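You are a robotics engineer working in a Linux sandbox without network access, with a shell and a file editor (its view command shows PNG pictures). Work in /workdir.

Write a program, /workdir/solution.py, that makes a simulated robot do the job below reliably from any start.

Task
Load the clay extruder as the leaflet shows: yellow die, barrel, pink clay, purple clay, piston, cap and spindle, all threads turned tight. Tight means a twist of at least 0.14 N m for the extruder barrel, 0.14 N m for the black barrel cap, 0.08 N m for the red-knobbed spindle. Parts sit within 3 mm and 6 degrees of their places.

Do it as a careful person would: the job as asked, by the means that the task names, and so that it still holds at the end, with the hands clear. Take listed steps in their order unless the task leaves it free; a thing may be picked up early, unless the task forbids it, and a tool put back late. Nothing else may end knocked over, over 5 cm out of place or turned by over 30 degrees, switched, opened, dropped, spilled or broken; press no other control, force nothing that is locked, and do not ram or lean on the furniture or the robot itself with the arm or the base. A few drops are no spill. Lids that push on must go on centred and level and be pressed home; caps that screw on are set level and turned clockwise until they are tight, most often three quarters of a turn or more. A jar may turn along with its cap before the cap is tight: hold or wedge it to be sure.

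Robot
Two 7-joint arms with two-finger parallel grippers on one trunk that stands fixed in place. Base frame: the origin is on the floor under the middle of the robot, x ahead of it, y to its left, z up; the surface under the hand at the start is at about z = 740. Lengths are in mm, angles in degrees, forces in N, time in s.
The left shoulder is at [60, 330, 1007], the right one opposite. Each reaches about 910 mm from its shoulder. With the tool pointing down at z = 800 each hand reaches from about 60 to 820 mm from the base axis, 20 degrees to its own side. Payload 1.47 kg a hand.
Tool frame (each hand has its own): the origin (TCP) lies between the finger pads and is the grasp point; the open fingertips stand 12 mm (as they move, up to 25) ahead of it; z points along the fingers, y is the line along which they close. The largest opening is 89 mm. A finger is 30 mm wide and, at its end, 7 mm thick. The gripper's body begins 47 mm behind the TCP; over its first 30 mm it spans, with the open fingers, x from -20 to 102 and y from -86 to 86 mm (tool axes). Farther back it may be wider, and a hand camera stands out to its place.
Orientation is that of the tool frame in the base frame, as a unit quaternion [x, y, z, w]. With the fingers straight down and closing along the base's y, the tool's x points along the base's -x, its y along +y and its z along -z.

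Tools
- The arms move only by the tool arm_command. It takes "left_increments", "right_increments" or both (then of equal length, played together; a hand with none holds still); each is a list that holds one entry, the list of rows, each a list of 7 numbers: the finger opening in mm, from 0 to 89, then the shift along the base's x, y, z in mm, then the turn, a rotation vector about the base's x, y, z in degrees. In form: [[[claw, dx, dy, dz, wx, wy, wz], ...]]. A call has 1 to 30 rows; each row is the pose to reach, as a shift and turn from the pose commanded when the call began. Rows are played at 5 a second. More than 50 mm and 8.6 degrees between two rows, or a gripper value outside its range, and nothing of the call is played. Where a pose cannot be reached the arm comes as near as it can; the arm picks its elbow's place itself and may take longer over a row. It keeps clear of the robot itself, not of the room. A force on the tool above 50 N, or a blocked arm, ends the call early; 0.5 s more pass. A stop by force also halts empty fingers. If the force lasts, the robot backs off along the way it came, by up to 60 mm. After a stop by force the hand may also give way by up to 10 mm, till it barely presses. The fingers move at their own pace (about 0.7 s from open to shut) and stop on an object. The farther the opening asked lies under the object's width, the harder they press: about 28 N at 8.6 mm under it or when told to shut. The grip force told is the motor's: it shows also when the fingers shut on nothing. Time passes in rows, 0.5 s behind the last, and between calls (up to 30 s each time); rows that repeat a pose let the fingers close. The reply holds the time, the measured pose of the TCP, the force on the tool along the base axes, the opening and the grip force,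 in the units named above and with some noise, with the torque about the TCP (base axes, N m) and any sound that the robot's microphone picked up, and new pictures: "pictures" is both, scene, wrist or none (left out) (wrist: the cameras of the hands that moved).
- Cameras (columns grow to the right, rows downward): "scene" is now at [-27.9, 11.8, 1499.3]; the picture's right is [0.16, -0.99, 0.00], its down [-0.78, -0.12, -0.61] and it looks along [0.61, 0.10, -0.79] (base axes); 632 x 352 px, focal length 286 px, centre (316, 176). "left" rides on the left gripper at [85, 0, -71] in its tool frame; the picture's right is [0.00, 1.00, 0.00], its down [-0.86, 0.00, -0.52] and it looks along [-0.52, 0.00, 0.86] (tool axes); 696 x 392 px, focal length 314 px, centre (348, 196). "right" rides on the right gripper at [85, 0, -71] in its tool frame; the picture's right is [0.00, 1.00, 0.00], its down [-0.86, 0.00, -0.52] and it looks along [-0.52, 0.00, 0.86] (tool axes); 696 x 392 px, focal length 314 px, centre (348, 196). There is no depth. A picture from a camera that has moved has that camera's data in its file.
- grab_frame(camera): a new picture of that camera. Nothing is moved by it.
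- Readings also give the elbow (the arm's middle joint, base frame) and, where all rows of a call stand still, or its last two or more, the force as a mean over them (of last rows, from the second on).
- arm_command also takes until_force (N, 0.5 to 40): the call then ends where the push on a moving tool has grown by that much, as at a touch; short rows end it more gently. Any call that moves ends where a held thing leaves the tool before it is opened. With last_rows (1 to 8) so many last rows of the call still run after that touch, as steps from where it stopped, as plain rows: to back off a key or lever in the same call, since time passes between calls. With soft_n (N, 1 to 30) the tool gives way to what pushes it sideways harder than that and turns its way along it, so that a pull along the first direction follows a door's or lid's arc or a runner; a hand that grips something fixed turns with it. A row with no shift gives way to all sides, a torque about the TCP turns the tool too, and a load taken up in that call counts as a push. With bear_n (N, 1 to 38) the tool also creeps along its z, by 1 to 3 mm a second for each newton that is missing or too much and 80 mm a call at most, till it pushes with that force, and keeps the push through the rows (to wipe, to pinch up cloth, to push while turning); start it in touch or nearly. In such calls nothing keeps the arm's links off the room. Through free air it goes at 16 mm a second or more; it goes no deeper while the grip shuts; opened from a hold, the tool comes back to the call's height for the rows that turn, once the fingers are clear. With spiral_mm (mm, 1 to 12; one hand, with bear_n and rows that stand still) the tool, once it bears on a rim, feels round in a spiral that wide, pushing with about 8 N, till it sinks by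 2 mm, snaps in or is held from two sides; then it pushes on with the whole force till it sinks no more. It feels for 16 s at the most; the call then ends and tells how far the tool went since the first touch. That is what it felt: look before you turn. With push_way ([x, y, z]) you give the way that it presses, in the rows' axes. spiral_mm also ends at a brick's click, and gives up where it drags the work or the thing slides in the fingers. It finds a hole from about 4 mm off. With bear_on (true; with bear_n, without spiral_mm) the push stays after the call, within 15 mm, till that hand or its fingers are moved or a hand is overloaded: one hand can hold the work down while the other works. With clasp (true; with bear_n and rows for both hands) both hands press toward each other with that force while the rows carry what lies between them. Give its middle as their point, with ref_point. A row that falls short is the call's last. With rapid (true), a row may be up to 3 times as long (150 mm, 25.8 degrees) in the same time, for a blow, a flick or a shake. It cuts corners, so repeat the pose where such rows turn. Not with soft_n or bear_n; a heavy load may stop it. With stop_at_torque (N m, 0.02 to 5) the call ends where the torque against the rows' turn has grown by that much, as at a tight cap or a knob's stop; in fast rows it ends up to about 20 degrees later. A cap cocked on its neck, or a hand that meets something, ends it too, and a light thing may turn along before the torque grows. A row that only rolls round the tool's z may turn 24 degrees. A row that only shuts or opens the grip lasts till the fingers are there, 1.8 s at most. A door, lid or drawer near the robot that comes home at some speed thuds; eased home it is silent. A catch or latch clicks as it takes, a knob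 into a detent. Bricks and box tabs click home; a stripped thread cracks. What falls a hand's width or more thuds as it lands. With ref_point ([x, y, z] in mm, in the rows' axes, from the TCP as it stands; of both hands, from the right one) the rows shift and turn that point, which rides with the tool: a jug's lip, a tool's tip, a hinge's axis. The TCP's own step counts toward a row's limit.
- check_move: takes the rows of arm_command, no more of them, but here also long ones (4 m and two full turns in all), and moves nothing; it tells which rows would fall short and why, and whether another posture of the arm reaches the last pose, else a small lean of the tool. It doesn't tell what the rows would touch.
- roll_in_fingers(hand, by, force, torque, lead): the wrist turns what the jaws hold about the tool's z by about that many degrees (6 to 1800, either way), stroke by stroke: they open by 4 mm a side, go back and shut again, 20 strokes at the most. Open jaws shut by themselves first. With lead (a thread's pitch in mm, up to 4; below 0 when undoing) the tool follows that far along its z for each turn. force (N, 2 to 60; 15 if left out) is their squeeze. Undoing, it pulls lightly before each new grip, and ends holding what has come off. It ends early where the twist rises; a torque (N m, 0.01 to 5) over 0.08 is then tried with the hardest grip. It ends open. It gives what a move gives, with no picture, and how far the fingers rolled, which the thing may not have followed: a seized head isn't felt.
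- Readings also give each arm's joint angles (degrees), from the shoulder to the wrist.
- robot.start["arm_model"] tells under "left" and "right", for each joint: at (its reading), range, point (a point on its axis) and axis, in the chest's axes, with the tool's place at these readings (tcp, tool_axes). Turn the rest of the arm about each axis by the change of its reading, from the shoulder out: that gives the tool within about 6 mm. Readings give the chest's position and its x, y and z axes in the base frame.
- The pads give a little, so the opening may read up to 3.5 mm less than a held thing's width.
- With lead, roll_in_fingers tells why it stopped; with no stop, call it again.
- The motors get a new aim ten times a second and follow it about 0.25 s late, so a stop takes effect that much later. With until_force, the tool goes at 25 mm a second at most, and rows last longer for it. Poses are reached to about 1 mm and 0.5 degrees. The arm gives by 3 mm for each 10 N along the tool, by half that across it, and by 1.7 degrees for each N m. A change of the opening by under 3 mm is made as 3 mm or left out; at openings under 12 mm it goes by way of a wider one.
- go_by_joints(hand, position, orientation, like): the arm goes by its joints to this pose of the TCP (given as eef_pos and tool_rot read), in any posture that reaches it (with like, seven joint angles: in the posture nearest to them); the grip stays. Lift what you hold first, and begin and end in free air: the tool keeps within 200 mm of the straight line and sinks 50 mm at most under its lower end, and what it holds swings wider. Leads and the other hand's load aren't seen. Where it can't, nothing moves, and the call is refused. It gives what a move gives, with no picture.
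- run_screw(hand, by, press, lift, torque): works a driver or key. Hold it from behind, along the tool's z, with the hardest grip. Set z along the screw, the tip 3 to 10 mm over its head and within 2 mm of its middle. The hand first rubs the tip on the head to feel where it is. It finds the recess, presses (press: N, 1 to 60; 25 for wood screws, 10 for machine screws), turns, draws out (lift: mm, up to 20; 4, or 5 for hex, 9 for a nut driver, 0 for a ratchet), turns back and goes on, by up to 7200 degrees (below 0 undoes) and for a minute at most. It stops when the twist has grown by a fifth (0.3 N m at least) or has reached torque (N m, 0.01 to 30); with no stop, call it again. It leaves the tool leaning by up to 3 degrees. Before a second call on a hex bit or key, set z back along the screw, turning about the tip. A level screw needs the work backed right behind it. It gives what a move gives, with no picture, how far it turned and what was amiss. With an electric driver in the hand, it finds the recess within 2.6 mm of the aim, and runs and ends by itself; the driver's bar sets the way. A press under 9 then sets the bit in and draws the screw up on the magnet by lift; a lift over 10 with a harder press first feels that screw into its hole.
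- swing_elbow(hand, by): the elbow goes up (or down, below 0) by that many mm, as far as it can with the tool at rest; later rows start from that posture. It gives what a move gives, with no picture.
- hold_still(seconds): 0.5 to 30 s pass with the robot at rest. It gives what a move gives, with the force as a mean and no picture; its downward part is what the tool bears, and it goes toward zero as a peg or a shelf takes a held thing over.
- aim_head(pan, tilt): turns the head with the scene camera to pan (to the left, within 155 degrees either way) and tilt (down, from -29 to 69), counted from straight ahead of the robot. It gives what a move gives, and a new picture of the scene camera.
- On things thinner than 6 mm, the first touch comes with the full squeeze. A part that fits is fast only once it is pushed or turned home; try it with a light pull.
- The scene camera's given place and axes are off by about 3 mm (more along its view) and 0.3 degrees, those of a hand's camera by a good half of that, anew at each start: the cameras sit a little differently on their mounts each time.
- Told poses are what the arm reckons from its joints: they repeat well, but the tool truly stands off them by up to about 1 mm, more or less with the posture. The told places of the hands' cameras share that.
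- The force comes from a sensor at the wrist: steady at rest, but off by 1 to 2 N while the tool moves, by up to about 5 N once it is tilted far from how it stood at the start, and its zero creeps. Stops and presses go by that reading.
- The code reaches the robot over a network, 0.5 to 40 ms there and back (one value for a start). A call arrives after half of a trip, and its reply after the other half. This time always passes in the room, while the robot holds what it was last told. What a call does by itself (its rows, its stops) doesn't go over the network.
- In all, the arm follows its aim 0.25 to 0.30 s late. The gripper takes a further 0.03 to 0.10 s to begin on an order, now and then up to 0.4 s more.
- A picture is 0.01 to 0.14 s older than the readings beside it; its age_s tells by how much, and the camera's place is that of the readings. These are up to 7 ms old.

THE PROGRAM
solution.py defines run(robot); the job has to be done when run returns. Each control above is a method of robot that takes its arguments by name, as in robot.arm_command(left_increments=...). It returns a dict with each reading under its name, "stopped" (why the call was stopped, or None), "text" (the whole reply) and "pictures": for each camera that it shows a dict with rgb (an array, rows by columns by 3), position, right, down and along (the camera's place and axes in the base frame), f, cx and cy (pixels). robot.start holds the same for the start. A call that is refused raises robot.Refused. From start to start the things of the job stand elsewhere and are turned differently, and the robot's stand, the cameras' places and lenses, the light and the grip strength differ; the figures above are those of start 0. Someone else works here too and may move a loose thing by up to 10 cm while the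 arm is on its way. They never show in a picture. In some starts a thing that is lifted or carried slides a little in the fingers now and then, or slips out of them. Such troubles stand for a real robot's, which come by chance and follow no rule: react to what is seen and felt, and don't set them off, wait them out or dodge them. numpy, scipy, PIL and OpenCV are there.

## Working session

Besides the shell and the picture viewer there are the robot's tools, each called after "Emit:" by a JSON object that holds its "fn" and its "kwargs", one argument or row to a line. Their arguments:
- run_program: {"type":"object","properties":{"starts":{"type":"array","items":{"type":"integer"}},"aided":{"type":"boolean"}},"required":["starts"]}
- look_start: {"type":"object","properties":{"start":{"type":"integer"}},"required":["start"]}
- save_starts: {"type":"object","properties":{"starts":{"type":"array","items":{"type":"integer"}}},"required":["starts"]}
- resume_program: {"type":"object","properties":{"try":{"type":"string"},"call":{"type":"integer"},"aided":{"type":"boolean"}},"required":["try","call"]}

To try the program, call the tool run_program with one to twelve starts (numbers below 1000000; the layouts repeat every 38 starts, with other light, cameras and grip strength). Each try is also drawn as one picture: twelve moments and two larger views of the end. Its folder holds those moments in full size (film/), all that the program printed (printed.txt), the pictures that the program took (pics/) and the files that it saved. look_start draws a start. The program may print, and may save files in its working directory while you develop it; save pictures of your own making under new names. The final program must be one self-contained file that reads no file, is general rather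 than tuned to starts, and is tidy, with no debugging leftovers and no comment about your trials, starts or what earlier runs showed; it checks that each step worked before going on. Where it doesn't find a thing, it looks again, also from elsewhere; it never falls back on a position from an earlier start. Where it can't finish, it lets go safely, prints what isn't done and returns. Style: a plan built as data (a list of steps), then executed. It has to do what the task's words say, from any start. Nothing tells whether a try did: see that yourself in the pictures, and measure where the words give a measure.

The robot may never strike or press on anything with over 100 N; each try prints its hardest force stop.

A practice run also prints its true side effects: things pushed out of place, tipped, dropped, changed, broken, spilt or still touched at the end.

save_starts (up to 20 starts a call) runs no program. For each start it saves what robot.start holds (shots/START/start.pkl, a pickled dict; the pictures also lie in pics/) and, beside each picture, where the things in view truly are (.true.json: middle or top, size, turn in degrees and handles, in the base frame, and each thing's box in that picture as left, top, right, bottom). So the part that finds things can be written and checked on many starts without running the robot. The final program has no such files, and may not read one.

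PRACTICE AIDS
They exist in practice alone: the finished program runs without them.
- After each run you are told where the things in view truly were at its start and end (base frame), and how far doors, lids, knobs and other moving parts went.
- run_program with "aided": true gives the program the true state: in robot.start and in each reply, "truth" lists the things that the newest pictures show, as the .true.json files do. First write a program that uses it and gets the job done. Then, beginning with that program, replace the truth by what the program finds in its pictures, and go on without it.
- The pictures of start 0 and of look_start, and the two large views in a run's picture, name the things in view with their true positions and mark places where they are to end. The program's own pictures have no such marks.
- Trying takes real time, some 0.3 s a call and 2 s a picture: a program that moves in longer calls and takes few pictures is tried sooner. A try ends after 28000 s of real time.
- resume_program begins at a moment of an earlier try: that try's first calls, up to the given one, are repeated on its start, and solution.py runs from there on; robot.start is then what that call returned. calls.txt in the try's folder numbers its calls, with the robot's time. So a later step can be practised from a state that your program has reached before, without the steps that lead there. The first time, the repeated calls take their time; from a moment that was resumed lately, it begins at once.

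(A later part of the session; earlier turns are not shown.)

Emit:
{"fn": "run_program", "kwargs": {
  "starts": [153,154,155,158,160,164,165,168,173,174,175,179],
  "aided": true
}}

```text
start 153: the program ran to its end; ended at 1169 s after 462 calls; force stops 0; side effects: none; picture: runs/034_start153/film.png
truly, at the start (base frame, mm): yellow hair die middle [736.0, 251.0, 754.0], turned 10.0 degrees; pink clay slug middle [528.0, 335.0, 760.0], turned 30.0 degrees; purple clay slug middle [457.0, 79.0, 760.0], turned 6.0 degrees; brass piston middle [460.0, 130.0, 757.0], turned -75.0 degrees; extruder barrel middle [700.0, 157.0, 768.0], turned -57.0 degrees; black barrel cap middle [504.0, 387.0, 758.0], turned 4.0 degrees; red-knobbed spindle middle [708.0, -154.0, 760.0], turned 15.0 degrees; extruder stand middle [581.0, 100.0, 783.0], turned -90.0 degrees; brown work board middle [595.0, 100.0, 759.0], turned -90.0 degrees; green rope die middle [640.0, 255.0, 754.0], turned -90.0 degrees
truly, at the end (base frame, mm): extruder barrel middle [575.0, 100.0, 847.0], turned 114.0 degrees; black barrel cap middle [575.0, 100.0, 888.0], turned -18.0 degrees; red-knobbed spindle middle [575.0, 100.0, 920.0], turned 9.0 degrees; green rope die middle [640.0, 255.0, 754.0], turned -90.0 degrees; clay doughnut middle [540.0, 680.0, 749.0], turned 90.0 degrees; red ribbon die middle [695.0, 285.0, 754.0], turned -90.0 degrees
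Loaded: yellow die.
Loaded: barrel.
Loaded: pink clay.
Loaded: purple clay.
Loaded: piston.
Loaded: cap.
Loaded: spindle.

start 154: the program ran to its end; ended at 1717 s after 697 calls; force stops 0; side effects: none; picture: runs/034_start154/film.png
truly, at the start (base frame, mm): yellow hair die middle [689.0, 210.0, 754.0], turned -117.0 degrees; pink clay slug middle [588.0, 389.0, 760.0], turned 57.0 degrees; purple clay slug middle [471.0, 7.0, 751.0], turned 68.0 degrees; brass piston middle [592.0, -66.0, 757.0], turned -130.0 degrees; extruder barrel middle [775.0, -5.0, 768.0], turned 100.0 degrees; black barrel cap middle [518.0, 329.0, 758.0], turned 131.0 degrees; red-knobbed spindle middle [659.0, -200.0, 755.0], turned 77.0 degrees; extruder stand middle [631.0, 100.0, 783.0], turned -90.0 degrees; brown work board middle [645.0, 100.0, 759.0], turned -90.0 degrees; green rope die middle [690.0, 255.0, 754.0], turned -90.0 degrees
truly, at the end (base frame, mm): extruder barrel middle [625.0, 101.0, 847.0], turned 123.0 degrees; black barrel cap middle [625.0, 101.0, 888.0], turned 12.0 degrees; red-knobbed spindle middle [625.0, 101.0, 920.0], turned 54.0 degrees; clay doughnut middle [590.0, 680.0, 749.0], turned 90.0 degrees
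Loaded: yellow die.
Loaded: barrel.
Loaded: pink clay.
Loaded: purple clay.
Loaded: piston.
Loaded: cap.
Setback: the spindle does not show from close by.
Setback: the spindle does not show from close by.
Setback: the spindle does not show from close by.
Setback: the spindle does not show from close by.
Setback: the spindle does not show from close by.
Setback: the spindle does not show from close by.
Setback: the spindle does not show from close by.
Loaded: spindle.

start 155: the program ran to its end; ended at 1231 s after 475 calls; force stops 0; side effects: none; picture: runs/034_start155/film.png
truly, at the start (base frame, mm): yellow hair die middle [658.0, 209.0, 754.0], turned -21.0 degrees; pink clay slug middle [466.0, 19.0, 760.0], turned -4.0 degrees; purple clay slug middle [459.0, 120.0, 760.0], turned -61.0 degrees; brass piston middle [449.0, -79.0, 757.0], turned 128.0 degrees; extruder barrel middle [697.0, 8.0, 768.0], turned 11.0 degrees; black barrel cap middle [534.0, 383.0, 758.0], turned 124.0 degrees; red-knobbed spindle middle [712.0, -170.0, 760.0], turned -87.0 degrees; extruder stand middle [581.0, 100.0, 783.0], turned -90.0 degrees; green rope die middle [640.0, 255.0, 754.0], turned -90.0 degrees; brown work board middle [595.0, 100.0, 759.0], turned -90.0 degrees; red ribbon die middle [695.0, 285.0, 754.0], turned -90.0 degrees
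truly, at the end (base frame, mm): extruder barrel middle [575.0, 100.0, 847.0], turned 171.0 degrees; black barrel cap middle [575.0, 100.0, 888.0], turned 67.0 degrees; red-knobbed spindle middle [575.0, 100.0, 920.0], turned 32.0 degrees; green rope die middle [640.0, 255.0, 754.0], turned -90.0 degrees; clay doughnut middle [540.0, 680.0, 749.0], turned 90.0 degrees
Loaded: yellow die.
Loaded: barrel.
Loaded: pink clay.
Loaded: purple clay.
Loaded: piston.
Loaded: cap.
Loaded: spindle.

start 158: the program ran to its end; ended at 1355 s after 528 calls; force stops 0; side effects: none; picture: runs/034_start158/film.png
truly, at the start (base frame, mm): yellow hair die middle [726.0, 112.0, 754.0], turned -174.0 degrees; pink clay slug middle [499.0, -78.0, 760.0], turned -83.0 degrees; purple clay slug middle [488.0, 93.0, 760.0], turned -124.0 degrees; brass piston middle [429.0, -112.0, 750.0], turned -90.0 degrees; extruder barrel middle [720.0, -147.0, 768.0], turned 93.0 degrees; black barrel cap middle [446.0, 144.0, 758.0], turned -57.0 degrees; red-knobbed spindle middle [653.0, -294.0, 751.0], turned 10.0 degrees; extruder stand middle [581.0, 50.0, 783.0], turned -90.0 degrees; green rope die middle [640.0, 205.0, 754.0], turned -90.0 degrees; brown work board middle [595.0, 50.0, 759.0], turned -90.0 degrees; red ribbon die middle [695.0, 235.0, 754.0], turned -90.0 degrees
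truly, at the end (base frame, mm): extruder barrel middle [575.0, 50.0, 847.0], turned -175.0 degrees; black barrel cap middle [575.0, 50.0, 888.0], turned -179.0 degrees; red-knobbed spindle middle [575.0, 50.0, 920.0], turned -37.0 degrees; clay doughnut middle [540.0, 630.0, 749.0], turned 90.0 degrees; green rope die middle [640.0, 205.0, 754.0], turned -90.0 degrees; charm tin middle [550.0, 720.0, 750.0], turned -100.0 degrees
Setback: the yellow die slipped out of the fingers.
Loaded: yellow die.
Loaded: barrel.
Loaded: pink clay.
Loaded: purple clay.
Setback: the piston does not sit right.
Loaded: piston.
Loaded: cap.
Loaded: spindle.

start 160: the program ran to its end; ended at 1436 s after 589 calls; force stops 0; side effects: none; picture: runs/034_start160/film.png
truly, at the start (base frame, mm): yellow hair die middle [734.0, 175.0, 754.0], turned -18.0 degrees; pink clay slug middle [471.0, 18.0, 760.0], turned 150.0 degrees; purple clay slug middle [480.0, -107.0, 760.0], turned 88.0 degrees; brass piston middle [494.0, -191.0, 757.0], turned -38.0 degrees; extruder barrel middle [686.0, -92.0, 768.0], turned 60.0 degrees; black barrel cap middle [466.0, 140.0, 758.0], turned 154.0 degrees; red-knobbed spindle middle [577.0, -244.0, 757.0], turned -67.0 degrees; extruder stand middle [581.0, 50.0, 783.0], turned -90.0 degrees; brown work board middle [595.0, 50.0, 759.0], turned -90.0 degrees; green rope die middle [640.0, 205.0, 754.0], turned -90.0 degrees
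truly, at the end (base frame, mm): extruder barrel middle [490.0, -71.0, 847.0], turned -123.0 degrees; black barrel cap middle [490.0, -71.0, 888.0], turned 121.0 degrees; red-knobbed spindle middle [490.0, -71.0, 920.0], turned 122.0 degrees; clay doughnut middle [540.0, 630.0, 749.0], turned 90.0 degrees; charm tin middle [550.0, 720.0, 750.0], turned -100.0 degrees
Loaded: yellow die.
Loaded: barrel.
Loaded: pink clay.
Loaded: purple clay.
Loaded: piston.
Loaded: cap.
Setback: the spindle does not go in.
Loaded: spindle.

start 164: the program ran to its end; ended at 1221 s after 488 calls; force stops 0; side effects: none; picture: runs/034_start164/film.png
truly, at the start (base frame, mm): yellow hair die middle [642.0, 116.0, 754.0], turned -61.0 degrees; pink clay slug middle [515.0, -195.0, 760.0], turned -60.0 degrees; purple clay slug middle [503.0, -78.0, 760.0], turned 119.0 degrees; brass piston middle [604.0, 14.0, 757.0], turned 104.0 degrees; extruder barrel middle [732.0, -196.0, 768.0], turned -86.0 degrees; black barrel cap middle [502.0, 145.0, 758.0], turned -163.0 degrees; red-knobbed spindle middle [670.0, -388.0, 755.0], turned -16.0 degrees; extruder stand middle [631.0, -100.0, 783.0], turned -90.0 degrees; brown work board middle [645.0, -100.0, 759.0], turned -90.0 degrees; green rope die middle [690.0, 55.0, 754.0], turned -90.0 degrees
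truly, at the end (base frame, mm): extruder barrel middle [625.0, -100.0, 847.0], turned -165.0 degrees; black barrel cap middle [625.0, -100.0, 888.0], turned -114.0 degrees; red-knobbed spindle middle [625.0, -100.0, 920.0], turned -43.0 degrees; clay doughnut middle [590.0, 480.0, 749.0], turned 90.0 degrees; charm tin middle [600.0, 570.0, 750.0], turned -100.0 degrees
Loaded: yellow die.
Loaded: barrel.
Loaded: pink clay.
Loaded: purple clay.
Loaded: piston.
Loaded: cap.
Loaded: spindle.

start 165: the program ran to its end; ended at 1386 s after 565 calls; force stops 0; side effects: none; picture: runs/034_start165/film.png
truly, at the start (base frame, mm): yellow hair die middle [714.0, 214.0, 754.0], turned 9.0 degrees; pink clay slug middle [485.0, 37.0, 760.0], turned -111.0 degrees; purple clay slug middle [426.0, 87.0, 751.0], turned -66.0 degrees; brass piston middle [510.0, 186.0, 757.0], turned 8.0 degrees; extruder barrel middle [579.0, 219.0, 768.0], turned 173.0 degrees; black barrel cap middle [490.0, 386.0, 758.0], turned -117.0 degrees; red-knobbed spindle middle [628.0, -185.0, 760.0], turned -14.0 degrees; extruder stand middle [581.0, 100.0, 783.0], turned -90.0 degrees; brown work board middle [595.0, 100.0, 759.0], turned -90.0 degrees; green rope die middle [640.0, 255.0, 754.0], turned -90.0 degrees; red ribbon die middle [695.0, 285.0, 754.0], turned -90.0 degrees
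truly, at the end (base frame, mm): extruder barrel middle [575.0, 100.0, 847.0], turned 174.0 degrees; black barrel cap middle [575.0, 100.0, 888.0], turned 130.0 degrees; red-knobbed spindle middle [575.0, 100.0, 920.0], turned 37.0 degrees; green rope die middle [640.0, 255.0, 754.0], turned -90.0 degrees; clay doughnut middle [540.0, 680.0, 749.0], turned 90.0 degrees; red ribbon die middle [695.0, 285.0, 754.0], turned -90.0 degrees
Loaded: yellow die.
Loaded: barrel.
Loaded: pink clay.
Loaded: purple clay.
Loaded: piston.
Loaded: cap.
Loaded: spindle.

start 168: the program ran to its end; ended at 2945 s after 1507 calls; force stops 0; side effects: none; picture: runs/034_start168/film.png
truly, at the start (base frame, mm): yellow hair die middle [632.0, 142.0, 754.0], turned -29.0 degrees; pink clay slug middle [513.0, -174.0, 760.0], turned 8.0 degrees; purple clay slug middle [571.0, -289.0, 760.0], turned 179.0 degrees; brass piston middle [541.0, 78.0, 757.0], turned -13.0 degrees; extruder barrel middle [741.0, -84.0, 768.0], turned -12.0 degrees; black barrel cap middle [565.0, 291.0, 758.0], turned -134.0 degrees; red-knobbed spindle middle [666.0, -285.0, 760.0], turned 161.0 degrees; extruder stand middle [631.0, 0.0, 783.0], turned -90.0 degrees; brown work board middle [645.0, 0.0, 759.0], turned -90.0 degrees; green rope die middle [690.0, 155.0, 754.0], turned -90.0 degrees; red ribbon die middle [745.0, 185.0, 754.0], turned -90.0 degrees
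truly, at the end (base frame, mm): extruder barrel middle [625.0, 0.0, 847.0], turned -81.0 degrees; black barrel cap middle [625.0, 0.0, 888.0], turned -136.0 degrees; red-knobbed spindle middle [684.0, -275.0, 783.0], turned 63.0 degrees; clay doughnut middle [590.0, 580.0, 749.0], turned 90.0 degrees; charm tin middle [600.0, 670.0, 750.0], turned -100.0 degrees
Loaded: yellow die.
Setback: the barrel slipped out of the fingers.
Setback: the fingers met something on the way to the barrel.
Loaded: barrel.
Setback: the pink clay is no longer where it was.
Loaded: pink clay.
Loaded: purple clay.
Loaded: piston.
Loaded: cap.
Setback: the spindle slipped out of the fingers.
Setback: the spindle slipped out of the fingers.
Setback: the spindle is nowhere to be seen.
Setback: the spindle is nowhere to be seen.
Setback: the spindle is nowhere to be seen.
Setback: the spindle does not show from close by.
Setback: the spindle is nowhere to be seen.
Setback: the spindle is nowhere to be seen.
Setback: the spindle is nowhere to be seen.
Setback: the spindle does not show from close by.
Setback: the spindle is nowhere to be seen.
Setback: the spindle is nowhere to be seen.
Giving up: the spindle could not be loaded. Not done: spindle.

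start 173: the program ran to its end; ended at 1223 s after 499 calls; force stops 0; side effects: none; picture: runs/034_start173/film.png
truly, at the start (base frame, mm): yellow hair die middle [718.0, 3.0, 754.0], turned -145.0 degrees; pink clay slug middle [413.0, 107.0, 749.0], turned -87.0 degrees; purple clay slug middle [456.0, 47.0, 760.0], turned 19.0 degrees; brass piston middle [481.0, 184.0, 757.0], turned 68.0 degrees; extruder barrel middle [685.0, 89.0, 768.0], turned 1.0 degrees; black barrel cap middle [447.0, 240.0, 758.0], turned 137.0 degrees; red-knobbed spindle middle [589.0, -242.0, 760.0], turned -164.0 degrees; green rope die middle [640.0, 155.0, 754.0], turned -90.0 degrees; extruder stand middle [581.0, 0.0, 783.0], turned -90.0 degrees; brown work board middle [595.0, 0.0, 759.0], turned -90.0 degrees; red ribbon die middle [695.0, 185.0, 754.0], turned -90.0 degrees
truly, at the end (base frame, mm): extruder barrel middle [575.0, 0.0, 847.0], turned 54.0 degrees; black barrel cap middle [575.0, 0.0, 888.0], turned -103.0 degrees; red-knobbed spindle middle [575.0, 0.0, 920.0], turned 95.0 degrees; clay doughnut middle [540.0, 580.0, 749.0], turned 90.0 degrees; charm tin middle [550.0, 670.0, 750.0], turned -100.0 degrees
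Loaded: yellow die.
Loaded: barrel.
Loaded: pink clay.
Loaded: purple clay.
Loaded: piston.
Loaded: cap.
Loaded: spindle.

start 174: the program ran to its end; ended at 1220 s after 476 calls; force stops 0; side effects: none; picture: runs/034_start174/film.png
truly, at the start (base frame, mm): yellow hair die middle [725.0, -19.0, 754.0], turned 102.0 degrees; pink clay slug middle [414.0, 122.0, 749.0], turned 88.0 degrees; purple clay slug middle [477.0, -82.0, 760.0], turned -44.0 degrees; brass piston middle [466.0, -228.0, 757.0], turned -55.0 degrees; extruder barrel middle [696.0, -194.0, 768.0], turned 90.0 degrees; black barrel cap middle [493.0, 93.0, 758.0], turned -34.0 degrees; red-knobbed spindle middle [682.0, -377.0, 760.0], turned -175.0 degrees; green rope die middle [640.0, 55.0, 754.0], turned -90.0 degrees; extruder stand middle [581.0, -100.0, 783.0], turned -90.0 degrees; red ribbon die middle [695.0, 85.0, 754.0], turned -90.0 degrees; brown work board middle [595.0, -100.0, 759.0], turned -90.0 degrees
truly, at the end (base frame, mm): extruder barrel middle [575.0, -100.0, 847.0], turned -129.0 degrees; black barrel cap middle [575.0, -100.0, 888.0], turned 143.0 degrees; red-knobbed spindle middle [575.0, -100.0, 920.0], turned 95.0 degrees; clay doughnut middle [540.0, 480.0, 749.0], turned 90.0 degrees; charm tin middle [550.0, 570.0, 750.0], turned -100.0 degrees
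Loaded: yellow die.
Loaded: barrel.
Loaded: pink clay.
Loaded: purple clay.
Loaded: piston.
Loaded: cap.
Loaded: spindle.

start 175: the program ran to its end; ended at 1300 s after 513 calls; force stops 0; side effects: none; picture: runs/034_start175/film.png
truly, at the start (base frame, mm): yellow hair die middle [739.0, 196.0, 754.0], turned -166.0 degrees; pink clay slug middle [485.0, 188.0, 760.0], turned 127.0 degrees; purple clay slug middle [453.0, -75.0, 760.0], turned -47.0 degrees; brass piston middle [460.0, 77.0, 757.0], turned -86.0 degrees; extruder barrel middle [686.0, 22.0, 768.0], turned -114.0 degrees; black barrel cap middle [459.0, 250.0, 758.0], turned -169.0 degrees; red-knobbed spindle middle [717.0, -276.0, 760.0], turned -77.0 degrees; extruder stand middle [581.0, 0.0, 783.0], turned -90.0 degrees; green rope die middle [640.0, 155.0, 754.0], turned -90.0 degrees; brown work board middle [595.0, 0.0, 759.0], turned -90.0 degrees; red ribbon die middle [695.0, 185.0, 754.0], turned -90.0 degrees
truly, at the end (base frame, mm): extruder barrel middle [575.0, 0.0, 847.0], turned 175.0 degrees; black barrel cap middle [575.0, 0.0, 888.0], turned 178.0 degrees; red-knobbed spindle middle [575.0, 0.0, 920.0], turned 4.0 degrees; clay doughnut middle [540.0, 580.0, 749.0], turned 90.0 degrees; charm tin middle [550.0, 670.0, 750.0], turned -100.0 degrees
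Loaded: yellow die.
Loaded: barrel.
Setback: the pink clay is no longer where it was.
Loaded: pink clay.
Loaded: purple clay.
Loaded: piston.
Loaded: cap.
Loaded: spindle.

start 179: the program ran to its end; ended at 1197 s after 473 calls; force stops 0; side effects: none; picture: runs/034_start179/film.png
truly, at the start (base frame, mm): yellow hair die middle [736.0, -7.0, 754.0], turned 103.0 degrees; pink clay slug middle [467.0, 208.0, 760.0], turned 75.0 degrees; purple clay slug middle [488.0, 33.0, 760.0], turned 86.0 degrees; brass piston middle [528.0, -177.0, 757.0], turned -88.0 degrees; extruder barrel middle [692.0, 231.0, 768.0], turned -141.0 degrees; black barrel cap middle [489.0, 373.0, 758.0], turned -70.0 degrees; red-knobbed spindle middle [653.0, -213.0, 756.0], turned -69.0 degrees; extruder stand middle [581.0, 100.0, 783.0], turned -90.0 degrees; green rope die middle [640.0, 255.0, 754.0], turned -90.0 degrees; brown work board middle [595.0, 100.0, 759.0], turned -90.0 degrees; red ribbon die middle [695.0, 285.0, 754.0], turned -90.0 degrees
truly, at the end (base frame, mm): extruder barrel middle [575.0, 100.0, 847.0], turned 113.0 degrees; black barrel cap middle [575.0, 100.0, 888.0], turned 142.0 degrees; red-knobbed spindle middle [575.0, 100.0, 920.0], turned 68.0 degrees; green rope die middle [640.0, 255.0, 754.0], turned -90.0 degrees; clay doughnut middle [540.0, 680.0, 749.0], turned 90.0 degrees; red ribbon die middle [695.0, 285.0, 754.0], turned -90.0 degrees
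Loaded: yellow die.
Loaded: barrel.
Loaded: pink clay.
Loaded: purple clay.
Loaded: piston.
Loaded: cap.
Loaded: spindle.
```

```bash
cd /workdir
./lg 034_start160 | sed -n '/STEP 6/,$p' | cut -c1-220
```

```text
[420 1049s cpu121] ==== STEP 6 spindle
[429 1070s cpu123] locate spindle [ 576.7 -246.   756.7] t67.5 q0.71 true ([577.0, -245.0, 756.0], 68) lost []
[429 1070s cpu124] grasp True right c64 lean8 pit60 w34 o16 h[27.   0.  32.5]
[433 1079s cpu125]    stand-off q0.70 [0.3 0.4 0. ]
[436 1086s cpu125] picked spindle w 33.6 27.7 hold [26.5  0.3 33. ] [-49.6  -0.1 -28.7]
[448 1109s cpu126]    fits 0.55 0.51 0.50 0.53 0.50 0.54 0.41
[448 1109s cpu126] watch [578.8  52.7 941.9] t0.5 true ([579.0, 50.0, 941.0], 1) hold [23.8 -0.2 35.6] [-49.4   0.1 -29.1] stand [575.4  50.2 817.2] ([581.0, 50.0, 783.0], 0)
[462 1129s cpu126] held_fast False
[464 1132s cpu126] enter False [ 0.9  0.7 14.2]
[474 1151s cpu128]    fits 0.51 0.46 0.44 0.49 0.49 0.36 0.51
[474 1151s cpu128] watch [575.7  50.6 938. ] t1.1 true ([575.0, 49.0, 937.0], 2) hold [24.8  0.6 34.8] [-49.7  -0.3 -28.6] stand [569.6  41.  817.1] ([576.0, 46.0, 790.0], 3)
[488 1174s cpu130]    fits 0.44 0.40 0.39 0.46 0.47 0.37 0.43
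[488 1174s cpu130] watch [569.4  40.9 937.2] t3.6 true ([568.0, 40.0, 937.0], 4) hold [26.   0.7 34.3] [-51.4  -0.6 -25.2] stand [561.6  32.8 817. ] ([565.0, 38.0, 789.0], 4)
[501 1196s cpu132]    fits 0.44 0.40 0.37 0.47 0.48 0.34 0.45
[501 1196s cpu132] watch [561.3  30.9 937.9] t4.1 true ([560.0, 30.0, 937.0], 4) hold [27.2  0.7 33.2] [-53.1  -0.9 -21.4] stand [552.   22.3 817. ] ([556.0, 28.0, 790.0], 4)
[513 1217s cpu134]    fits 0.47 0.43 0.40 0.51 0.50 0.43 0.43
[513 1217s cpu134] watch [552.6  22.  937. ] t3.6 true ([551.0, 21.0, 936.0], 4) hold [28.1  0.7 32.1] [-54.4  -1.2 -18. ] stand [542.7  14.8 817. ] ([546.0, 20.0, 789.0], 4)
[525 1238s cpu136]    fits 0.48 0.44 0.42 0.46 0.50 0.35 0.43
[525 1238s cpu136] watch [541.   13.6 936.8] t3.9 true ([540.0, 13.0, 936.0], 4) hold [29.2  1.  30.6] [-55.5  -1.3 -14.2] stand [530.3   7.5 817. ] ([535.0, 12.0, 789.0], 4)
[537 1259s cpu138]    fits 0.48 0.45 0.42 0.49 0.50 0.36 0.49
[537 1259s cpu138] watch [531.4   6.2 938.6] t4.1 true ([530.0, 5.0, 937.0], 4) hold [29.2  0.6 29.3] [-56.4  -1.5 -10.1] stand [520.9  -2.3 817. ] ([525.0, 4.0, 790.0], 4)
[549 1280s cpu139]    fits 0.45 0.41 0.41 0.50 0.48 0.40 0.49
[549 1280s cpu139] watch [519.8  -2.3 937.3] t3.5 true ([519.0, -3.0, 936.0], 4) hold [30.3  1.1 28.1] [-56.9  -1.8  -6.4] stand [510.2  -9.7 817. ] ([514.0, -4.0, 789.0], 4)
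[551 1283s cpu139] FAILED in insert the spindle does not go in
[556 1293s cpu140]       stop travel go_by_joints stopped (right hand): the held thing left the tool; the commanded pose is now the measured
[556 1293s cpu140] FAILED in lay_down the spindle slipped out of the fingers
[557 1294s cpu140]       stop recover arm_command stopped in row 1 (right hand): the held thing left the tool; the commanded pose is now the
[564 1306s cpu141]    fits 0.86 0.89 0.48 0.34 0.36 0.25
[564 1306s cpu141] inspect 9.467752033874717 [490.2 -70.9 929.3] t0.6 true ([490.0, -71.0, 930.0], 0) stand [490.3 -71.1 816.9]
[573 1385s cpu141]    roll ['fingers rolled: 900.0', 'strokes: 6']
[574 1410s cpu141]    roll ['fingers rolled: 160.0', 'strokes: 3', 'stopped: the twist at the wrist rose to the torque asked for']
[574 1410s cpu141]       stop tighten roll_in_fingers the twist at the wrist rose to the torque asked for
[577 1414s cpu141] tighten True
[586 1431s cpu143]    fits 0.45 0.82 0.82 0.23 0.27 0.19
[586 1431s cpu143] inspect -0.5742226706623796 [491.1 -71.  919.4] t1.2 true ([490.0, -71.0, 920.0], 0) stand [490.5 -70.8 816.9]
```

```bash
cd /workdir && ./lg 034_start168 | sed -n '/STEP 1/,/STEP 2/p;/STEP 6/,$p' | cut -c1-220 | head -70; ./lg 034_start154 | sed -n '/STEP 6/,$p' | cut -c1-220 | head -30;  ./lg 034_start158 | sed -n '/STEP 0/,/STEP 1/p;/STEP 4/,/STEP 5/p' | cut -c1-220
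```

```text
[72 165s cpu40] ==== STEP 1 barrel
[82 188s cpu44] locate barrel [741.2 -83.8 768.2] t96.2 q0.90 true ([741.0, -84.0, 768.0], 96) lost []
[82 188s cpu45] grasp True right c131 lean16 pit90 w29 o16 h[10.1  0.  19.7]
[87 201s cpu46]    stand-off q0.77 [ 0.2 -0.4  0. ]
[90 208s cpu46] picked barrel w 28.9 28.3 hold [ 9.8 -0.2 20.3] [-57.3   0.1  -0. ]
[91 210s cpu46]       stop travel arm_command stopped in row 3 (right hand): the held thing left the tool; the commanded pose is now the
[91 210s cpu46]       TEXT heard: thud
[91 210s cpu46] FAILED in insert the barrel slipped out of the fingers
[101 227s cpu48]    fits 0.02 -0.01 -0.07 -0.02 -0.01 -0.05
[101 227s cpu48] inspect None None true ([824.0, -37.0, 759.0], 96) stand [625.    0.6 817. ]
[126 264s cpu57] survey {'barrel': '0.65', 'pink clay': '0.80', 'purple clay': '0.87', 'piston': '0.78', 'cap': '0.86', 'spindle': '0.00', 'green die': '0.82', 'red die': '0.77'} stand [624.7   0.3 81
[134 289s cpu61] locate barrel [823.5 -36.7 758.7] t96.7 q0.76 true ([824.0, -37.0, 759.0], 96) lost []
[134 289s cpu63] grasp NONE True
[134 289s cpu72] grasp False right c457 lean31 pit90 w29 o7 h[ 0.1  0.  19.7]
[134 289s cpu74] grasp True right c513 lean31 pit90 w29 o7 h[-0.1  0.  19.7]
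[138 314s cpu75]    stand-off q0.71 [ 0.   0.3 -0. ]
[139 317s cpu75]       stop pick arm_command stopped in row 12 (right hand): the force on the tool changed by as much as was asked; the
[139 317s cpu75] FAILED in pick the fingers met something on the way to the barrel
[146 331s cpu79] locate barrel [823.8 -36.5 759.2] t96.4 q0.75 true ([824.0, -37.0, 759.0], 96) lost []
[146 331s cpu81] grasp NONE True
[146 331s cpu89] grasp False right c475 lean31 pit90 w29 o7 h[ 0.1  0.  19.7]
[146 331s cpu91] grasp True right c535 lean31 pit90 w29 o7 h[-0.1 -0.  19.7]
[150 354s cpu91]    stand-off q0.70 [-0.4 -0.2 -0. ]
[151 357s cpu91]       stop pick arm_command stopped in row 12 (right hand): the force on the tool changed by as much as was asked; the
[153 361s cpu91] picked barrel w 28.9 27.9 hold [-0.5 -0.4 22.4] [57.3  0.   0. ]
[166 390s cpu93]    fits 0.68 0.65 0.49 0.64 0.64 0.22 0.35
[166 390s cpu93] watch [623.9   0.6 876.9] t0.4 true ([625.0, 1.0, 877.0], 0) hold [-0.  -0.6 22.9] [57.3 -0.  -0.4] stand [624.5   0.3 817. ] ([631.0, 0.0, 783.0], 0)
[169 396s cpu93] enter True [-0.4 -0.1  0.6]
[186 428s cpu95]    fits 0.51 0.51 0.27 0.38 0.14 0.23
[186 428s cpu95] inspect 6.62930075672034 [623.9  -0.  853.6] t0.3 true ([625.0, 0.0, 853.0], 0) stand [623.8   0.2 817. ]
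[199 515s cpu95]    roll ['fingers rolled: 900.0', 'strokes: 7']
[200 526s cpu95]    roll ['fingers rolled: 1.0', 'strokes: 2', 'stopped: the twist at the wrist rose to the torque asked for']
[200 526s cpu95]       stop tighten roll_in_fingers the twist at the wrist rose to the torque asked for
[203 530s cpu95] tighten True
[215 555s cpu97]    fits 0.64 0.64 0.29 0.15 0.29 0.30
[215 555s cpu97] inspect 0.10930708475711981 [623.7   0.4 847.1] t0.2 true ([625.0, 0.0, 847.0], 0) stand [623.6   0.7 817. ]
[215 555s cpu97] ==== STEP 2 pink clay
[486 1185s cpu173] ==== STEP 6 spindle
[495 1206s cpu175] locate spindle [ 665.3 -285.2  761. ] t76.5 q0.85 true ([666.0, -285.0, 760.0], 77) lost []
[495 1206s cpu176] grasp True right c88 lean1 pit75 w8 o16 h[ 4.5  0.  18.5]
[500 1215s cpu176]    stand-off q0.75 [0.5 0.4 0. ]
[503 1222s cpu176] picked spindle w 7.4 27.2 hold [ 4.5  0.6 19. ] [ 55.3  -0.  -14.9]
[504 1224s cpu176]       stop travel arm_command stopped in row 4 (right hand): the held thing left the tool; the commanded pose is now the
[504 1224s cpu176] FAILED in insert the spindle slipped out of the fingers
[514 1240s cpu178]    fits -0.01 -0.03 -0.12 -0.11 -0.09 -0.06
[514 1240s cpu178] inspect None None true ([646.0, -283.0, 760.0], 76) stand [623.9   0.4 816.8]
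[536 1275s cpu182] survey {'spindle': '0.82', 'green die': '0.86', 'red die': '0.86'} stand [623.7   0.3 817. ] t0.0 leaf [838.3  14.1 740. ] t22.0
[544 1297s cpu184] locate spindle [ 645.4 -283.1  760.8] t76.8 q0.83 true ([646.0, -283.0, 760.0], 76) lost []
[544 1297s cpu185] grasp True right c98 lean2 pit75 w8 o16 h[ 4.5 -0.  18.5]
[549 1306s cpu185]    stand-off q0.70 [-0.2 -0.4  0. ]
[552 1314s cpu185] picked spindle w 7.4 27.5 hold [ 4.6  0.4 18.4] [ 55.4  -0.1 -14.8]
[553 1315s cpu186]       stop travel arm_command stopped in row 4 (right hand): the held thing left the tool; the commanded pose is now the
[553 1315s cpu186] FAILED in insert the spindle slipped out of the fingers
[563 1330s cpu187]    fits -0.01 -0.03 -0.12 -0.13 -0.09 -0.06
[563 1330s cpu187] inspect None None true ([684.0, -275.0, 783.0], 180) stand [624.    0.5 816.9]
[615 1411s cpu197] survey {'spindle': '0.48', 'green die': '0.78', 'red die': '0.82'} stand [624.2   0.8 817. ] t0.0 leaf [839.8  16.5 740. ] t22.0
[723 1600s cpu217] FAILED in survey the spindle is nowhere to be seen
[723 1600s cpu217] FAILED in locate the spindle is nowhere to be seen
[735 1626s cpu218]    fits -0.03 -0.03 -0.11 -0.12 -0.10 -0.08
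[735 1626s cpu218] inspect None None true ([684.0, -275.0, 783.0], 180) stand [623.6   0.6 817. ]
[821 1757s cpu234] FAILED in survey the spindle is nowhere to be seen
[821 1757s cpu234] FAILED in locate the spindle is nowhere to be seen
[831 1777s cpu235]    fits -0.01 -0.04 -0.10 -0.11 -0.09 -0.06
[831 1777s cpu235] inspect None None true ([684.0, -275.0, 783.0], 180) stand [623.7   0.5 817.1]
[917 1914s cpu251] FAILED in survey the spindle is nowhere to be seen
[917 1914s cpu251] FAILED in locate the spindle is nowhere to be seen
[928 1937s cpu252]    fits -0.03 -0.03 -0.12 -0.13 -0.10 -0.02
[928 1937s cpu252] inspect None None true ([684.0, -275.0, 783.0], 180) stand [623.7   0.  816.9]
[951 1970s cpu256] survey {'spindle': '0.48', 'green die': '0.86', 'red die': '0.81'} stand [623.9   0.4 817. ] t0.0 leaf [838.8  16.9 740. ] t22.0
[997 2062s cpu263] survey {'spindle': '0.46', 'green die': '0.92', 'red die': '0.85'} stand [623.8   0.3 817. ] t0.0 leaf [839.7  16.4 740. ] t22.0
[413 987s cpu116] ==== STEP 6 spindle
[441 1050s cpu121] FAILED in locate the spindle does not show from close by
[471 1122s cpu126] FAILED in locate the spindle does not show from close by
[501 1194s cpu131] FAILED in locate the spindle does not show from close by
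[531 1266s cpu137] FAILED in locate the spindle does not show from close by
[561 1340s cpu143] FAILED in locate the spindle does not show from close by
[589 1412s cpu149] FAILED in locate the spindle does not show from close by
[617 1480s cpu155] FAILED in locate the spindle does not show from close by
[625 1499s cpu157] locate spindle [ 657.8 -199.1  756.4] t86.1 q0.67 true ([657.0, -200.0, 755.0], 86) lost []
[625 1499s cpu159] grasp True right c101 lean26 pit60 w34 o16 h[-28.9   0.   33.6]
[630 1511s cpu159]    stand-off q0.80 [ 0. -0. -0.]
[633 1519s cpu159] picked spindle w 33.6 21.3 hold [-29.    0.1  33.9] [ 49.6  -0.2 -28.7]
[646 1542s cpu161]    fits 0.54 0.49 0.44 0.54 0.54 0.33 0.46
[646 1542s cpu161] watch [627.  100.5 940.5] t1.9 true ([627.0, 101.0, 941.0], 1) hold [-28.8   1.   34.9] [ 48.6  -0.2 -30.3] stand [624.7 100.2 816.8] ([631.0, 100.0, 783.0], 0)
[657 1558s cpu161] held_fast True
[657 1558s cpu161] enter True [-4.1  9.  -0.4]
[671 1582s cpu163]    fits 0.77 0.77 0.72 0.76 0.79 0.78
[671 1582s cpu163] inspect 9.526333780261098 [625.1  99.9 929.4] t1.6 true ([625.0, 101.0, 930.0], 0) stand [625.2 100.5 816.8]
[681 1665s cpu163]    roll ['fingers rolled: 900.0', 'strokes: 7']
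[682 1690s cpu163]    roll ['fingers rolled: 154.0', 'strokes: 4', 'stopped: the twist at the wrist rose to the torque asked for']
[682 1690s cpu163]       stop tighten roll_in_fingers the twist at the wrist rose to the torque asked for
[685 1694s cpu163] tighten True
[694 1712s cpu165]    fits 0.80 0.80 0.30 0.21 0.74 0.30
[694 1712s cpu165] inspect -0.1795940902370603 [625.1 101.3 919.9] t0.6 true ([625.0, 101.0, 920.0], 0) stand [624.6 100.8 817.1]
[0 0s cpu0] ==== STEP 0 yellow die
[23 38s cpu12] survey {'yellow die': '0.80', 'barrel': '0.57', 'pink clay': '0.75', 'purple clay': '0.81', 'piston': '0.77', 'cap': '0.82', 'spindle': '0.65', 'green die': '0.78', 'red die': '0.87'} s
[33 72s cpu15] locate yellow die [726.5 112.2 755.2] t0.0 q0.77 true ([726.0, 112.0, 754.0], 0) lost []
[33 72s cpu32] grasp True left c176 lean0 pit0 w24 o16 h[ 0.  -0.  24.2]
[39 101s cpu32]    stand-off q0.93 [-0.5  0.6 -0. ]
[42 109s cpu32] picked yellow die w 23.1 28.0 hold [ 0.1 -0.  24.1] [  0.2   0.  -57.3]
[44 112s cpu33]       stop travel go_by_joints stopped (left hand): the held thing left the tool; the commanded pose is now the measured 
[44 112s cpu33]       TEXT heard: thud
[44 112s cpu33] FAILED in insert the yellow die slipped out of the fingers
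[51 122s cpu34]    fits -0.01 -0.03 -0.10 -0.17 -0.18 -0.13
[51 122s cpu34] inspect None None true ([698.0, 81.0, 761.0], 94) stand [575.5  50.2 817. ]
[72 154s cpu44] survey {'yellow die': '0.88', 'barrel': '0.73', 'pink clay': '0.87', 'purple clay': '0.88', 'piston': '0.85', 'cap': '0.89', 'spindle': '0.00', 'green die': '0.85', 'red die': '0.85'} 
[82 187s cpu46] locate yellow die [698.5  80.9 761. ] t89.2 q0.94 true ([698.0, 81.0, 761.0], 94) lost []
[82 187s cpu64] grasp True left c219 lean14 pit75 w24 o16 h[14.1  0.  23.7]
[87 213s cpu65]    stand-off q0.78 [-0.4  0.1  0. ]
[90 221s cpu65] picked yellow die w 23.9 27.7 hold [13.9  0.4 24. ] [-55.3  -0.  -14.9]
[103 249s cpu67]    fits 0.93 0.90 0.89 0.90 0.89 0.90 0.90
[103 249s cpu67] watch [576.2  48.2 833.5] t0.2 true ([576.0, 49.0, 833.0], 177) hold [13.2 -0.3 25.7] [-55.3  -0.1 -15. ] stand [575.2  49.4 817. ] ([581.0, 50.0, 783.0], 0)
[106 255s cpu67] enter True [ 0.  -0.1 -0.3]
[118 277s cpu68]    fits 0.94 0.95 0.87 0.85 0.85 0.91
[118 277s cpu68] inspect 1.338937640895324 [574.6  50.3 820.4] t1.1 true ([575.0, 50.0, 819.0], 180) stand [574.9  50.3 817. ]
[118 277s cpu68] ==== STEP 1 barrel
[287 723s cpu111] ==== STEP 4 piston
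[297 746s cpu113] locate piston [ 429.  -112.1  749.8] t90.0 q0.93 true ([429.0, -112.0, 750.0], 90) lost []
[297 746s cpu121] grasp True right c165 lean0 pit90 w19 o16 h[16. -0. 20.]
[302 763s cpu122]    stand-off q0.95 [ 0.   0.1 -0. ]
[305 770s cpu122] picked piston w 19.5 28.0 hold [16.  -0.  20.2] [57.3  0.   0.2]
[319 796s cpu123]    fits 0.86 0.82 0.35 0.82 0.77 0.82 0.81
[319 796s cpu123] watch [575.4  51.5 907.8] t179.7 true ([576.0, 51.0, 907.0], 0) hold [15.5  0.9 21. ] [57.3  0.1  0.3] stand [574.3  49.5 817.2] ([581.0, 50.0, 783.0], 0)
[328 810s cpu123] enter True [ 0.4  1.5 -2.3]
[346 842s cpu125]    fits 0.59 -0.00 0.47 0.35 0.37 0.61
[346 842s cpu125] inspect None [575.8  49.9 888.1] t17.8 true ([575.0, 50.0, 888.0], 0) stand [575.7  50.1 817. ]
[353 854s cpu127]    fits 0.66 -0.00 0.41 0.38 0.64 0.55
[353 854s cpu127] inspect 11.179131590914722 [574.6  49.7 888.2] t1.4 true ([575.0, 50.0, 888.0], 0) stand [574.9  49.5 817. ]
[385 907s cpu128]    fits -0.00 -0.00 -0.11 -0.10 -0.08 -0.10
[385 907s cpu128] inspect 0.0 [575.8  50.1 877.1] t0.0 true ([575.0, 50.0, 877.0], 0) stand [575.8  50.1 817.1]
[385 907s cpu128] ==== STEP 5 cap
```

```bash
cd /workdir && sed -n '/STEP 6/,$p' runs/034_start160/log.txt | sed -n 7,34p | cut -c1-170; for r in 153 154 155 158 164 165 173 174 175 179; do echo == $r; sed -n '/STEP 6/,$p' runs/034_start$r/log.txt | grep -E "  (enter|held_fast) " | cut -c18-150; done
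```

```text
[448 1109s cpu126] watch [578.8  52.7 941.9] t0.5 true ([579.0, 50.0, 941.0], 1) hold [23.8 -0.2 35.6] [-49.4   0.1 -29.1] stand [575.4  50.2 817.2] ([581.0, 50.0, 783.0]
[450 1112s cpu126]       enter  [570.2  32.1 976.9] F [ 3.3  0.  -3.7] M [0.45, 0.17, 0.38] w 33.6 
[451 1113s cpu126]       enter  [570.7  33.8 969.7] F [ 5.9  2.1 -4.1] M [0.52, 0.26, 0.36] w 33.6 stopped in row 5 (right h
[452 1115s cpu126]       enter 1.0 [570.8  33.9 969.7] F [3.5 1.  0.5] M [0.54, 0.34, 0.4] w 33.6 
[457 1123s cpu126]       enter 1.0 [561.9  40.2 969.2] F [ 4.7  1.6 -0.6] M [0.23, -0.01, 0.11] w 33.6 
[458 1124s cpu126]       held_fast  [561.8  40.2 969.2] F [4.8 1.3 0.2] M [0.18, -0.05, 0.08] w 33.6 
[459 1126s cpu126]       held_fast  [561.8  40.2 969.2] F [ 5.7  1.7 -0.8] M [0.18, -0.02, 0.05] w 33.6 
[460 1127s cpu126]       held_fast  [561.8  40.2 969.3] F [ 6.1  1.9 -2.1] M [0.19, -0.03, 0.06] w 33.6 
[461 1128s cpu126]       held_fast  [561.7  40.2 969.3] F [ 6.8  2.5 -3.6] M [0.17, 0.0, 0.06] w 33.6 
[462 1129s cpu126]       held_fast  [561.6  40.1 969.3] F [ 7.4  2.8 -5.3] M [0.2, -0.03, 0.07] w 33.6 
[462 1129s cpu126] held_fast False
[463 1130s cpu126]       enter  [558.4  39.6 970.7] F [  4.5   3.6 -14.9] M [0.17, 0.14, 0.02] w 33.6 
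[464 1132s cpu126]       enter  [571.1  33.1 982.9] F [  2.8   0.1 -21.6] M [0.2, 0.41, 0.38] w 33.6 
[464 1132s cpu126] enter False [ 0.9  0.7 14.2]
[474 1151s cpu128]    fits 0.51 0.46 0.44 0.49 0.49 0.36 0.51
[474 1151s cpu128] watch [575.7  50.6 938. ] t1.1 true ([575.0, 49.0, 937.0], 2) hold [24.8  0.6 34.8] [-49.7  -0.3 -28.6] stand [569.6  41.  817.1] ([576.0, 46.0, 790.0]
[488 1174s cpu130]    fits 0.44 0.40 0.39 0.46 0.47 0.37 0.43
[488 1174s cpu130] watch [569.4  40.9 937.2] t3.6 true ([568.0, 40.0, 937.0], 4) hold [26.   0.7 34.3] [-51.4  -0.6 -25.2] stand [561.6  32.8 817. ] ([565.0, 38.0, 789.0]
[501 1196s cpu132]    fits 0.44 0.40 0.37 0.47 0.48 0.34 0.45
[501 1196s cpu132] watch [561.3  30.9 937.9] t4.1 true ([560.0, 30.0, 937.0], 4) hold [27.2  0.7 33.2] [-53.1  -0.9 -21.4] stand [552.   22.3 817. ] ([556.0, 28.0, 790.0]
[513 1217s cpu134]    fits 0.47 0.43 0.40 0.51 0.50 0.43 0.43
[513 1217s cpu134] watch [552.6  22.  937. ] t3.6 true ([551.0, 21.0, 936.0], 4) hold [28.1  0.7 32.1] [-54.4  -1.2 -18. ] stand [542.7  14.8 817. ] ([546.0, 20.0, 789.0]
[525 1238s cpu136]    fits 0.48 0.44 0.42 0.46 0.50 0.35 0.43
[525 1238s cpu136] watch [541.   13.6 936.8] t3.9 true ([540.0, 13.0, 936.0], 4) hold [29.2  1.  30.6] [-55.5  -1.3 -14.2] stand [530.3   7.5 817. ] ([535.0, 12.0, 789.0]
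[537 1259s cpu138]    fits 0.48 0.45 0.42 0.49 0.50 0.36 0.49
[537 1259s cpu138] watch [531.4   6.2 938.6] t4.1 true ([530.0, 5.0, 937.0], 4) hold [29.2  0.6 29.3] [-56.4  -1.5 -10.1] stand [520.9  -2.3 817. ] ([525.0, 4.0, 790.0], 
[549 1280s cpu139]    fits 0.45 0.41 0.41 0.50 0.48 0.40 0.49
[549 1280s cpu139] watch [519.8  -2.3 937.3] t3.5 true ([519.0, -3.0, 936.0], 4) hold [30.3  1.1 28.1] [-56.9  -1.8  -6.4] stand [510.2  -9.7 817. ] ([514.0, -4.0, 789.0]
== 153
]       enter  [556.9  95.3 938.8] F [ 0.1 -0.6 -0.4] M [0.12, 0.04, 0.14] w 7.5 
]       enter  [556.5  94.9 930.8] F [-1.6 -1.6  0.4] M [0.14, 0.0, 0.15] w 7.5 stopped in row 5 (right h
]       enter 2.6 [557.7 108.3 930.2] F [-2.2 -1.1  3.5] M [0.1, -0.01, 0.1] w 7.5 
]       held_fast  [557.6 108.2 930.1] F [-0.3 -0.5  2.3] M [0.13, -0.05, 0.15] w 7.5 
]       held_fast  [557.6 108.2 930.1] F [ 0.4 -0.7  0.1] M [0.15, -0.07, 0.17] w 7.5 
]       held_fast  [557.7 108.2 930.2] F [ 0.4 -0.6 -2.8] M [0.19, -0.06, 0.18] w 7.5 
]       held_fast  [557.7 108.2 930.3] F [ 0.4 -0.5 -6.7] M [0.23, 0.01, 0.18] w 7.5 
]       held_fast  [557.7 108.2 930.3] F [-0.5 -0.9 -5.6] M [0.2, 0.05, 0.17] w 7.5 
== 154
]       enter  [613.4  90.5 980.8] F [-0.9 -0.1 -1.2] M [0.07, -0.13, -0.07] w 33.6 
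]       enter  [613.8  90.  972.8] F [-0.4 -1.   0.3] M [0.07, -0.05, -0.06] w 33.6 
]       enter 1.8 [609.8  99.8 972.2] F [-3.4 -3.   0.2] M [-0.04, -0.15, 0.02] w 33.6 
]       held_fast  [609.7  99.5 972.3] F [-1.  -1.1 -2.8] M [-0.02, -0.11, 0.03] w 33.6 
]       held_fast  [609.8  99.7 972.3] F [-1.6 -2.9 -6.5] M [-0.05, -0.07, 0.05] w 33.6 
]       held_fast  [609.8  99.6 972.3] F [-1.7 -1.8 -5.8] M [-0.05, -0.05, 0.03] w 33.6 
== 155
]       enter  [553.7  94.  937.1] F [ 0.1  0.1 -0.4] M [0.01, -0.03, -0.03] w 7.6 
]       enter  [554.1  94.3 929. ] F [0.3 0.2 0.1] M [0.0, -0.03, 0.0] w 7.6 stopped in row 5 (right h
]       enter 2.6 [555.4 109.  928.7] F [-0.1  0.4  4.3] M [-0.03, -0.03, -0.03] w 7.6 
]       held_fast  [555.4 108.9 928.7] F [0.5 0.8 2.6] M [0.0, -0.1, 0.02] w 7.6 
]       held_fast  [555.4 108.9 928.8] F [0.4 0.7 0.4] M [-0.01, -0.1, -0.05] w 7.6 
]       held_fast  [555.4 108.9 928.8] F [ 0.4  0.4 -2.9] M [0.03, -0.04, -0.01] w 7.6 
]       held_fast  [555.5 108.8 928.9] F [ 0.2  0.7 -7.3] M [0.04, -0.01, -0.03] w 7.6 
]       held_fast  [555.6 108.8 928.9] F [ 0.   0.4 -8.4] M [0.06, 0.05, -0.02] w 7.6 
== 158
]       enter  [579.8  29.9 937.4] F [0.8 0.2 0.5] M [-0.09, 0.0, 0.16] w 7.6 
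]       enter  [580.2  30.5 929.9] F [1.3 0.3 0.9] M [0.0, 0.05, 0.17] w 7.6 stopped in row 5 (right h
]       enter 3.5 [566.5  31.5 929.5] F [1.4 1.3 1.1] M [-0.01, 0.05, 0.16] w 7.6 
]       held_fast  [566.6  31.5 929.5] F [ 1.5  1.3 -2. ] M [-0.06, 0.07, 0.14] w 7.6 
]       held_fast  [566.6  31.6 929.6] F [ 1.4  0.9 -5.8] M [-0.08, 0.05, 0.12] w 7.6 
]       held_fast  [566.6  31.6 929.6] F [ 0.4  0.5 -4.6] M [-0.14, 0.1, 0.08] w 7.6 
== 164
]       enter  [ 626.4 -118.6  977.9] F [ 1.5 -0.5  0.1] M [-0.05, 0.01, 0.21] w 33.5 
]       enter  [ 626.  -117.6  969.7] F [2.9 0.4 0.6] M [-0.05, 0.07, 0.21] w 33.5 stopped in row 5 (right h
]       enter 3.1 [ 614.9 -114.   969.2] F [6.3 1.2 2.1] M [-0.04, -0.2, 0.16] w 33.5 
]       held_fast  [ 614.8 -114.   969.2] F [6.4 1.4 0.9] M [-0.06, -0.16, 0.16] w 33.5 
]       held_fast  [ 614.7 -114.1  969.2] F [ 7.   1.7 -0.6] M [-0.07, -0.18, 0.15] w 33.5 
]       held_fast  [ 614.7 -114.   969.3] F [ 6.3  0.9 -1.3] M [-0.12, -0.14, 0.17] w 33.5 
]       held_fast  [ 614.6 -114.   969.4] F [ 6.6  1.1 -2.7] M [-0.13, -0.16, 0.15] w 33.5 
]       held_fast  [ 614.6 -114.   969.3] F [ 6.2  0.9 -1.4] M [-0.14, -0.1, 0.14] w 33.5 
== 165
]       enter  [562.8  87.8 979.7] F [ 0.6 -0.1 -0.2] M [0.01, 0.05, 0.08] w 33.6 
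]       enter  [563.4  87.7 971.9] F [0.4 1.4 0.2] M [0.02, 0.0, 0.1] w 33.6 stopped in row 5 (right h
]       enter 2.8 [558.   98.6 971.8] F [2.4 2.8 2.8] M [-0.08, 0.15, -0.06] w 33.6 
]       held_fast  [558.2  98.7 971.9] F [1.  1.5 1.7] M [-0.09, 0.12, -0.1] w 33.6 
]       held_fast  [558.3  98.7 971.9] F [ 0.9  1.3 -1.2] M [-0.09, 0.17, -0.1] w 33.6 
]       held_fast  [558.1  98.7 971.9] F [ 2.3  1.7 -5. ] M [-0.08, 0.17, -0.07] w 33.6 
]       held_fast  [558.3  98.7 972. ] F [ 0.3  1.1 -3.7] M [-0.12, 0.25, -0.11] w 33.6 
== 173
]       enter  [580.6 -17.7 938.9] F [-0.4  1.1  0.2] M [-0.17, -0.01, 0.01] w 7.7 
]       enter  [580.  -18.2 931.1] F [-0.7  1.1  0.7] M [-0.12, 0.01, 0.02] w 7.7 stopped in row 5 (right h
]       enter 3.2 [566.6 -17.1 930.5] F [-2.8  2.3  2.5] M [-0.12, 0.06, -0.1] w 7.7 
]       held_fast  [566.7 -17.1 930.5] F [-3.4  2.3  1.4] M [-0.12, 0.06, -0.08] w 7.7 
]       held_fast  [566.7 -17.1 930.6] F [-3.1  2.8  0.1] M [-0.17, 0.06, -0.12] w 7.7 
]       held_fast  [566.8 -17.  930.6] F [-2.8  2.8 -3.3] M [-0.15, 0.06, -0.09] w 7.7 
]       held_fast  [566.8 -17.  930.6] F [-2.8  2.8 -3.1] M [-0.17, 0.07, -0.09] w 7.7 
== 174
]       enter  [ 580.1 -117.5  971.2] F [-0.3  0.5  0. ] M [-0.11, -0.03, -0.06] w 33.6 
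]       enter  [ 579.6 -116.8  962.8] F [-2.9  0.2  1.3] M [-0.07, -0.06, 0.01] w 33.6 stopped in row 5 (right h
]       enter 3.0 [ 567.8 -116.1  962.5] F [-1.   2.5  3.2] M [-0.04, -0.01, -0.11] w 33.6 
]       held_fast  [ 567.8 -116.   962.6] F [-0.5  1.4  0.9] M [-0.11, -0.03, -0.12] w 33.6 
]       held_fast  [ 567.8 -115.9  962.6] F [-0.1  1.  -2.7] M [-0.17, -0.03, -0.14] w 33.6 
]       held_fast  [ 567.7 -116.   962.6] F [-0.4  2.1 -1.1] M [-0.12, -0.01, -0.13] w 33.6 
== 175
]       enter  [555.5  -4.9 939.3] F [-1.7 -0.8 -0.8] M [0.04, -0.08, 0.08] w 7.7 
]       enter  [555.7  -4.6 930.8] F [-1.9 -0.2 -0.8] M [0.07, -0.17, 0.0] w 7.7 stopped in row 5 (right h
]       enter 2.2 [556.8   8.6 930.5] F [-1.5  0.5  4.6] M [-0.12, -0.22, 0.26] w 7.7 
]       held_fast  [556.8   8.7 930.5] F [-1.5  0.1  2.7] M [-0.11, -0.29, 0.24] w 7.7 
]       held_fast  [556.8   8.5 930.5] F [0.  1.6 0.7] M [-0.07, -0.31, 0.25] w 7.7 
]       held_fast  [556.8   8.6 930.6] F [-0.8  0.3 -3.4] M [-0.04, -0.22, 0.22] w 7.7 
]       held_fast  [556.9   8.6 930.6] F [-2.  -0.4 -2.3] M [-0.07, -0.17, 0.2] w 7.7 
== 179
]       enter  [566.7  85.6 977.1] F [ 2.4 -0.4 -2.4] M [0.25, 0.06, 0.28] w 33.6 
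]       enter  [566.8  85.9 969.8] F [ 2.5 -0.3 -1.8] M [0.28, 0.05, 0.29] w 33.6 stopped in row 5 (right h
]       enter 1.6 [566.9  86.  969.8] F [ 1.7 -0.9  0.8] M [0.3, 0.07, 0.28] w 33.6 
]       enter 1.0 [559.7  94.1 969.5] F [ 4.3 -0.9 -0.4] M [0.17, -0.2, 0.2] w 33.6 
]       held_fast  [559.8  94.4 969.5] F [ 3.5 -2.2 -1.8] M [0.11, -0.22, 0.16] w 33.6 
]       held_fast  [560.   94.3 969.6] F [ 3.2 -1.6 -4.9] M [0.13, -0.16, 0.17] w 33.6 
]       held_fast  [559.8  94.2 969.6] F [ 4.6 -0.4 -8.8] M [0.16, -0.16, 0.15] w 33.6 
]       held_fast  [559.9  94.5 969.6] F [ 2.7 -2.6 -7.5] M [0.05, -0.1, 0.14] w 33.6 
```

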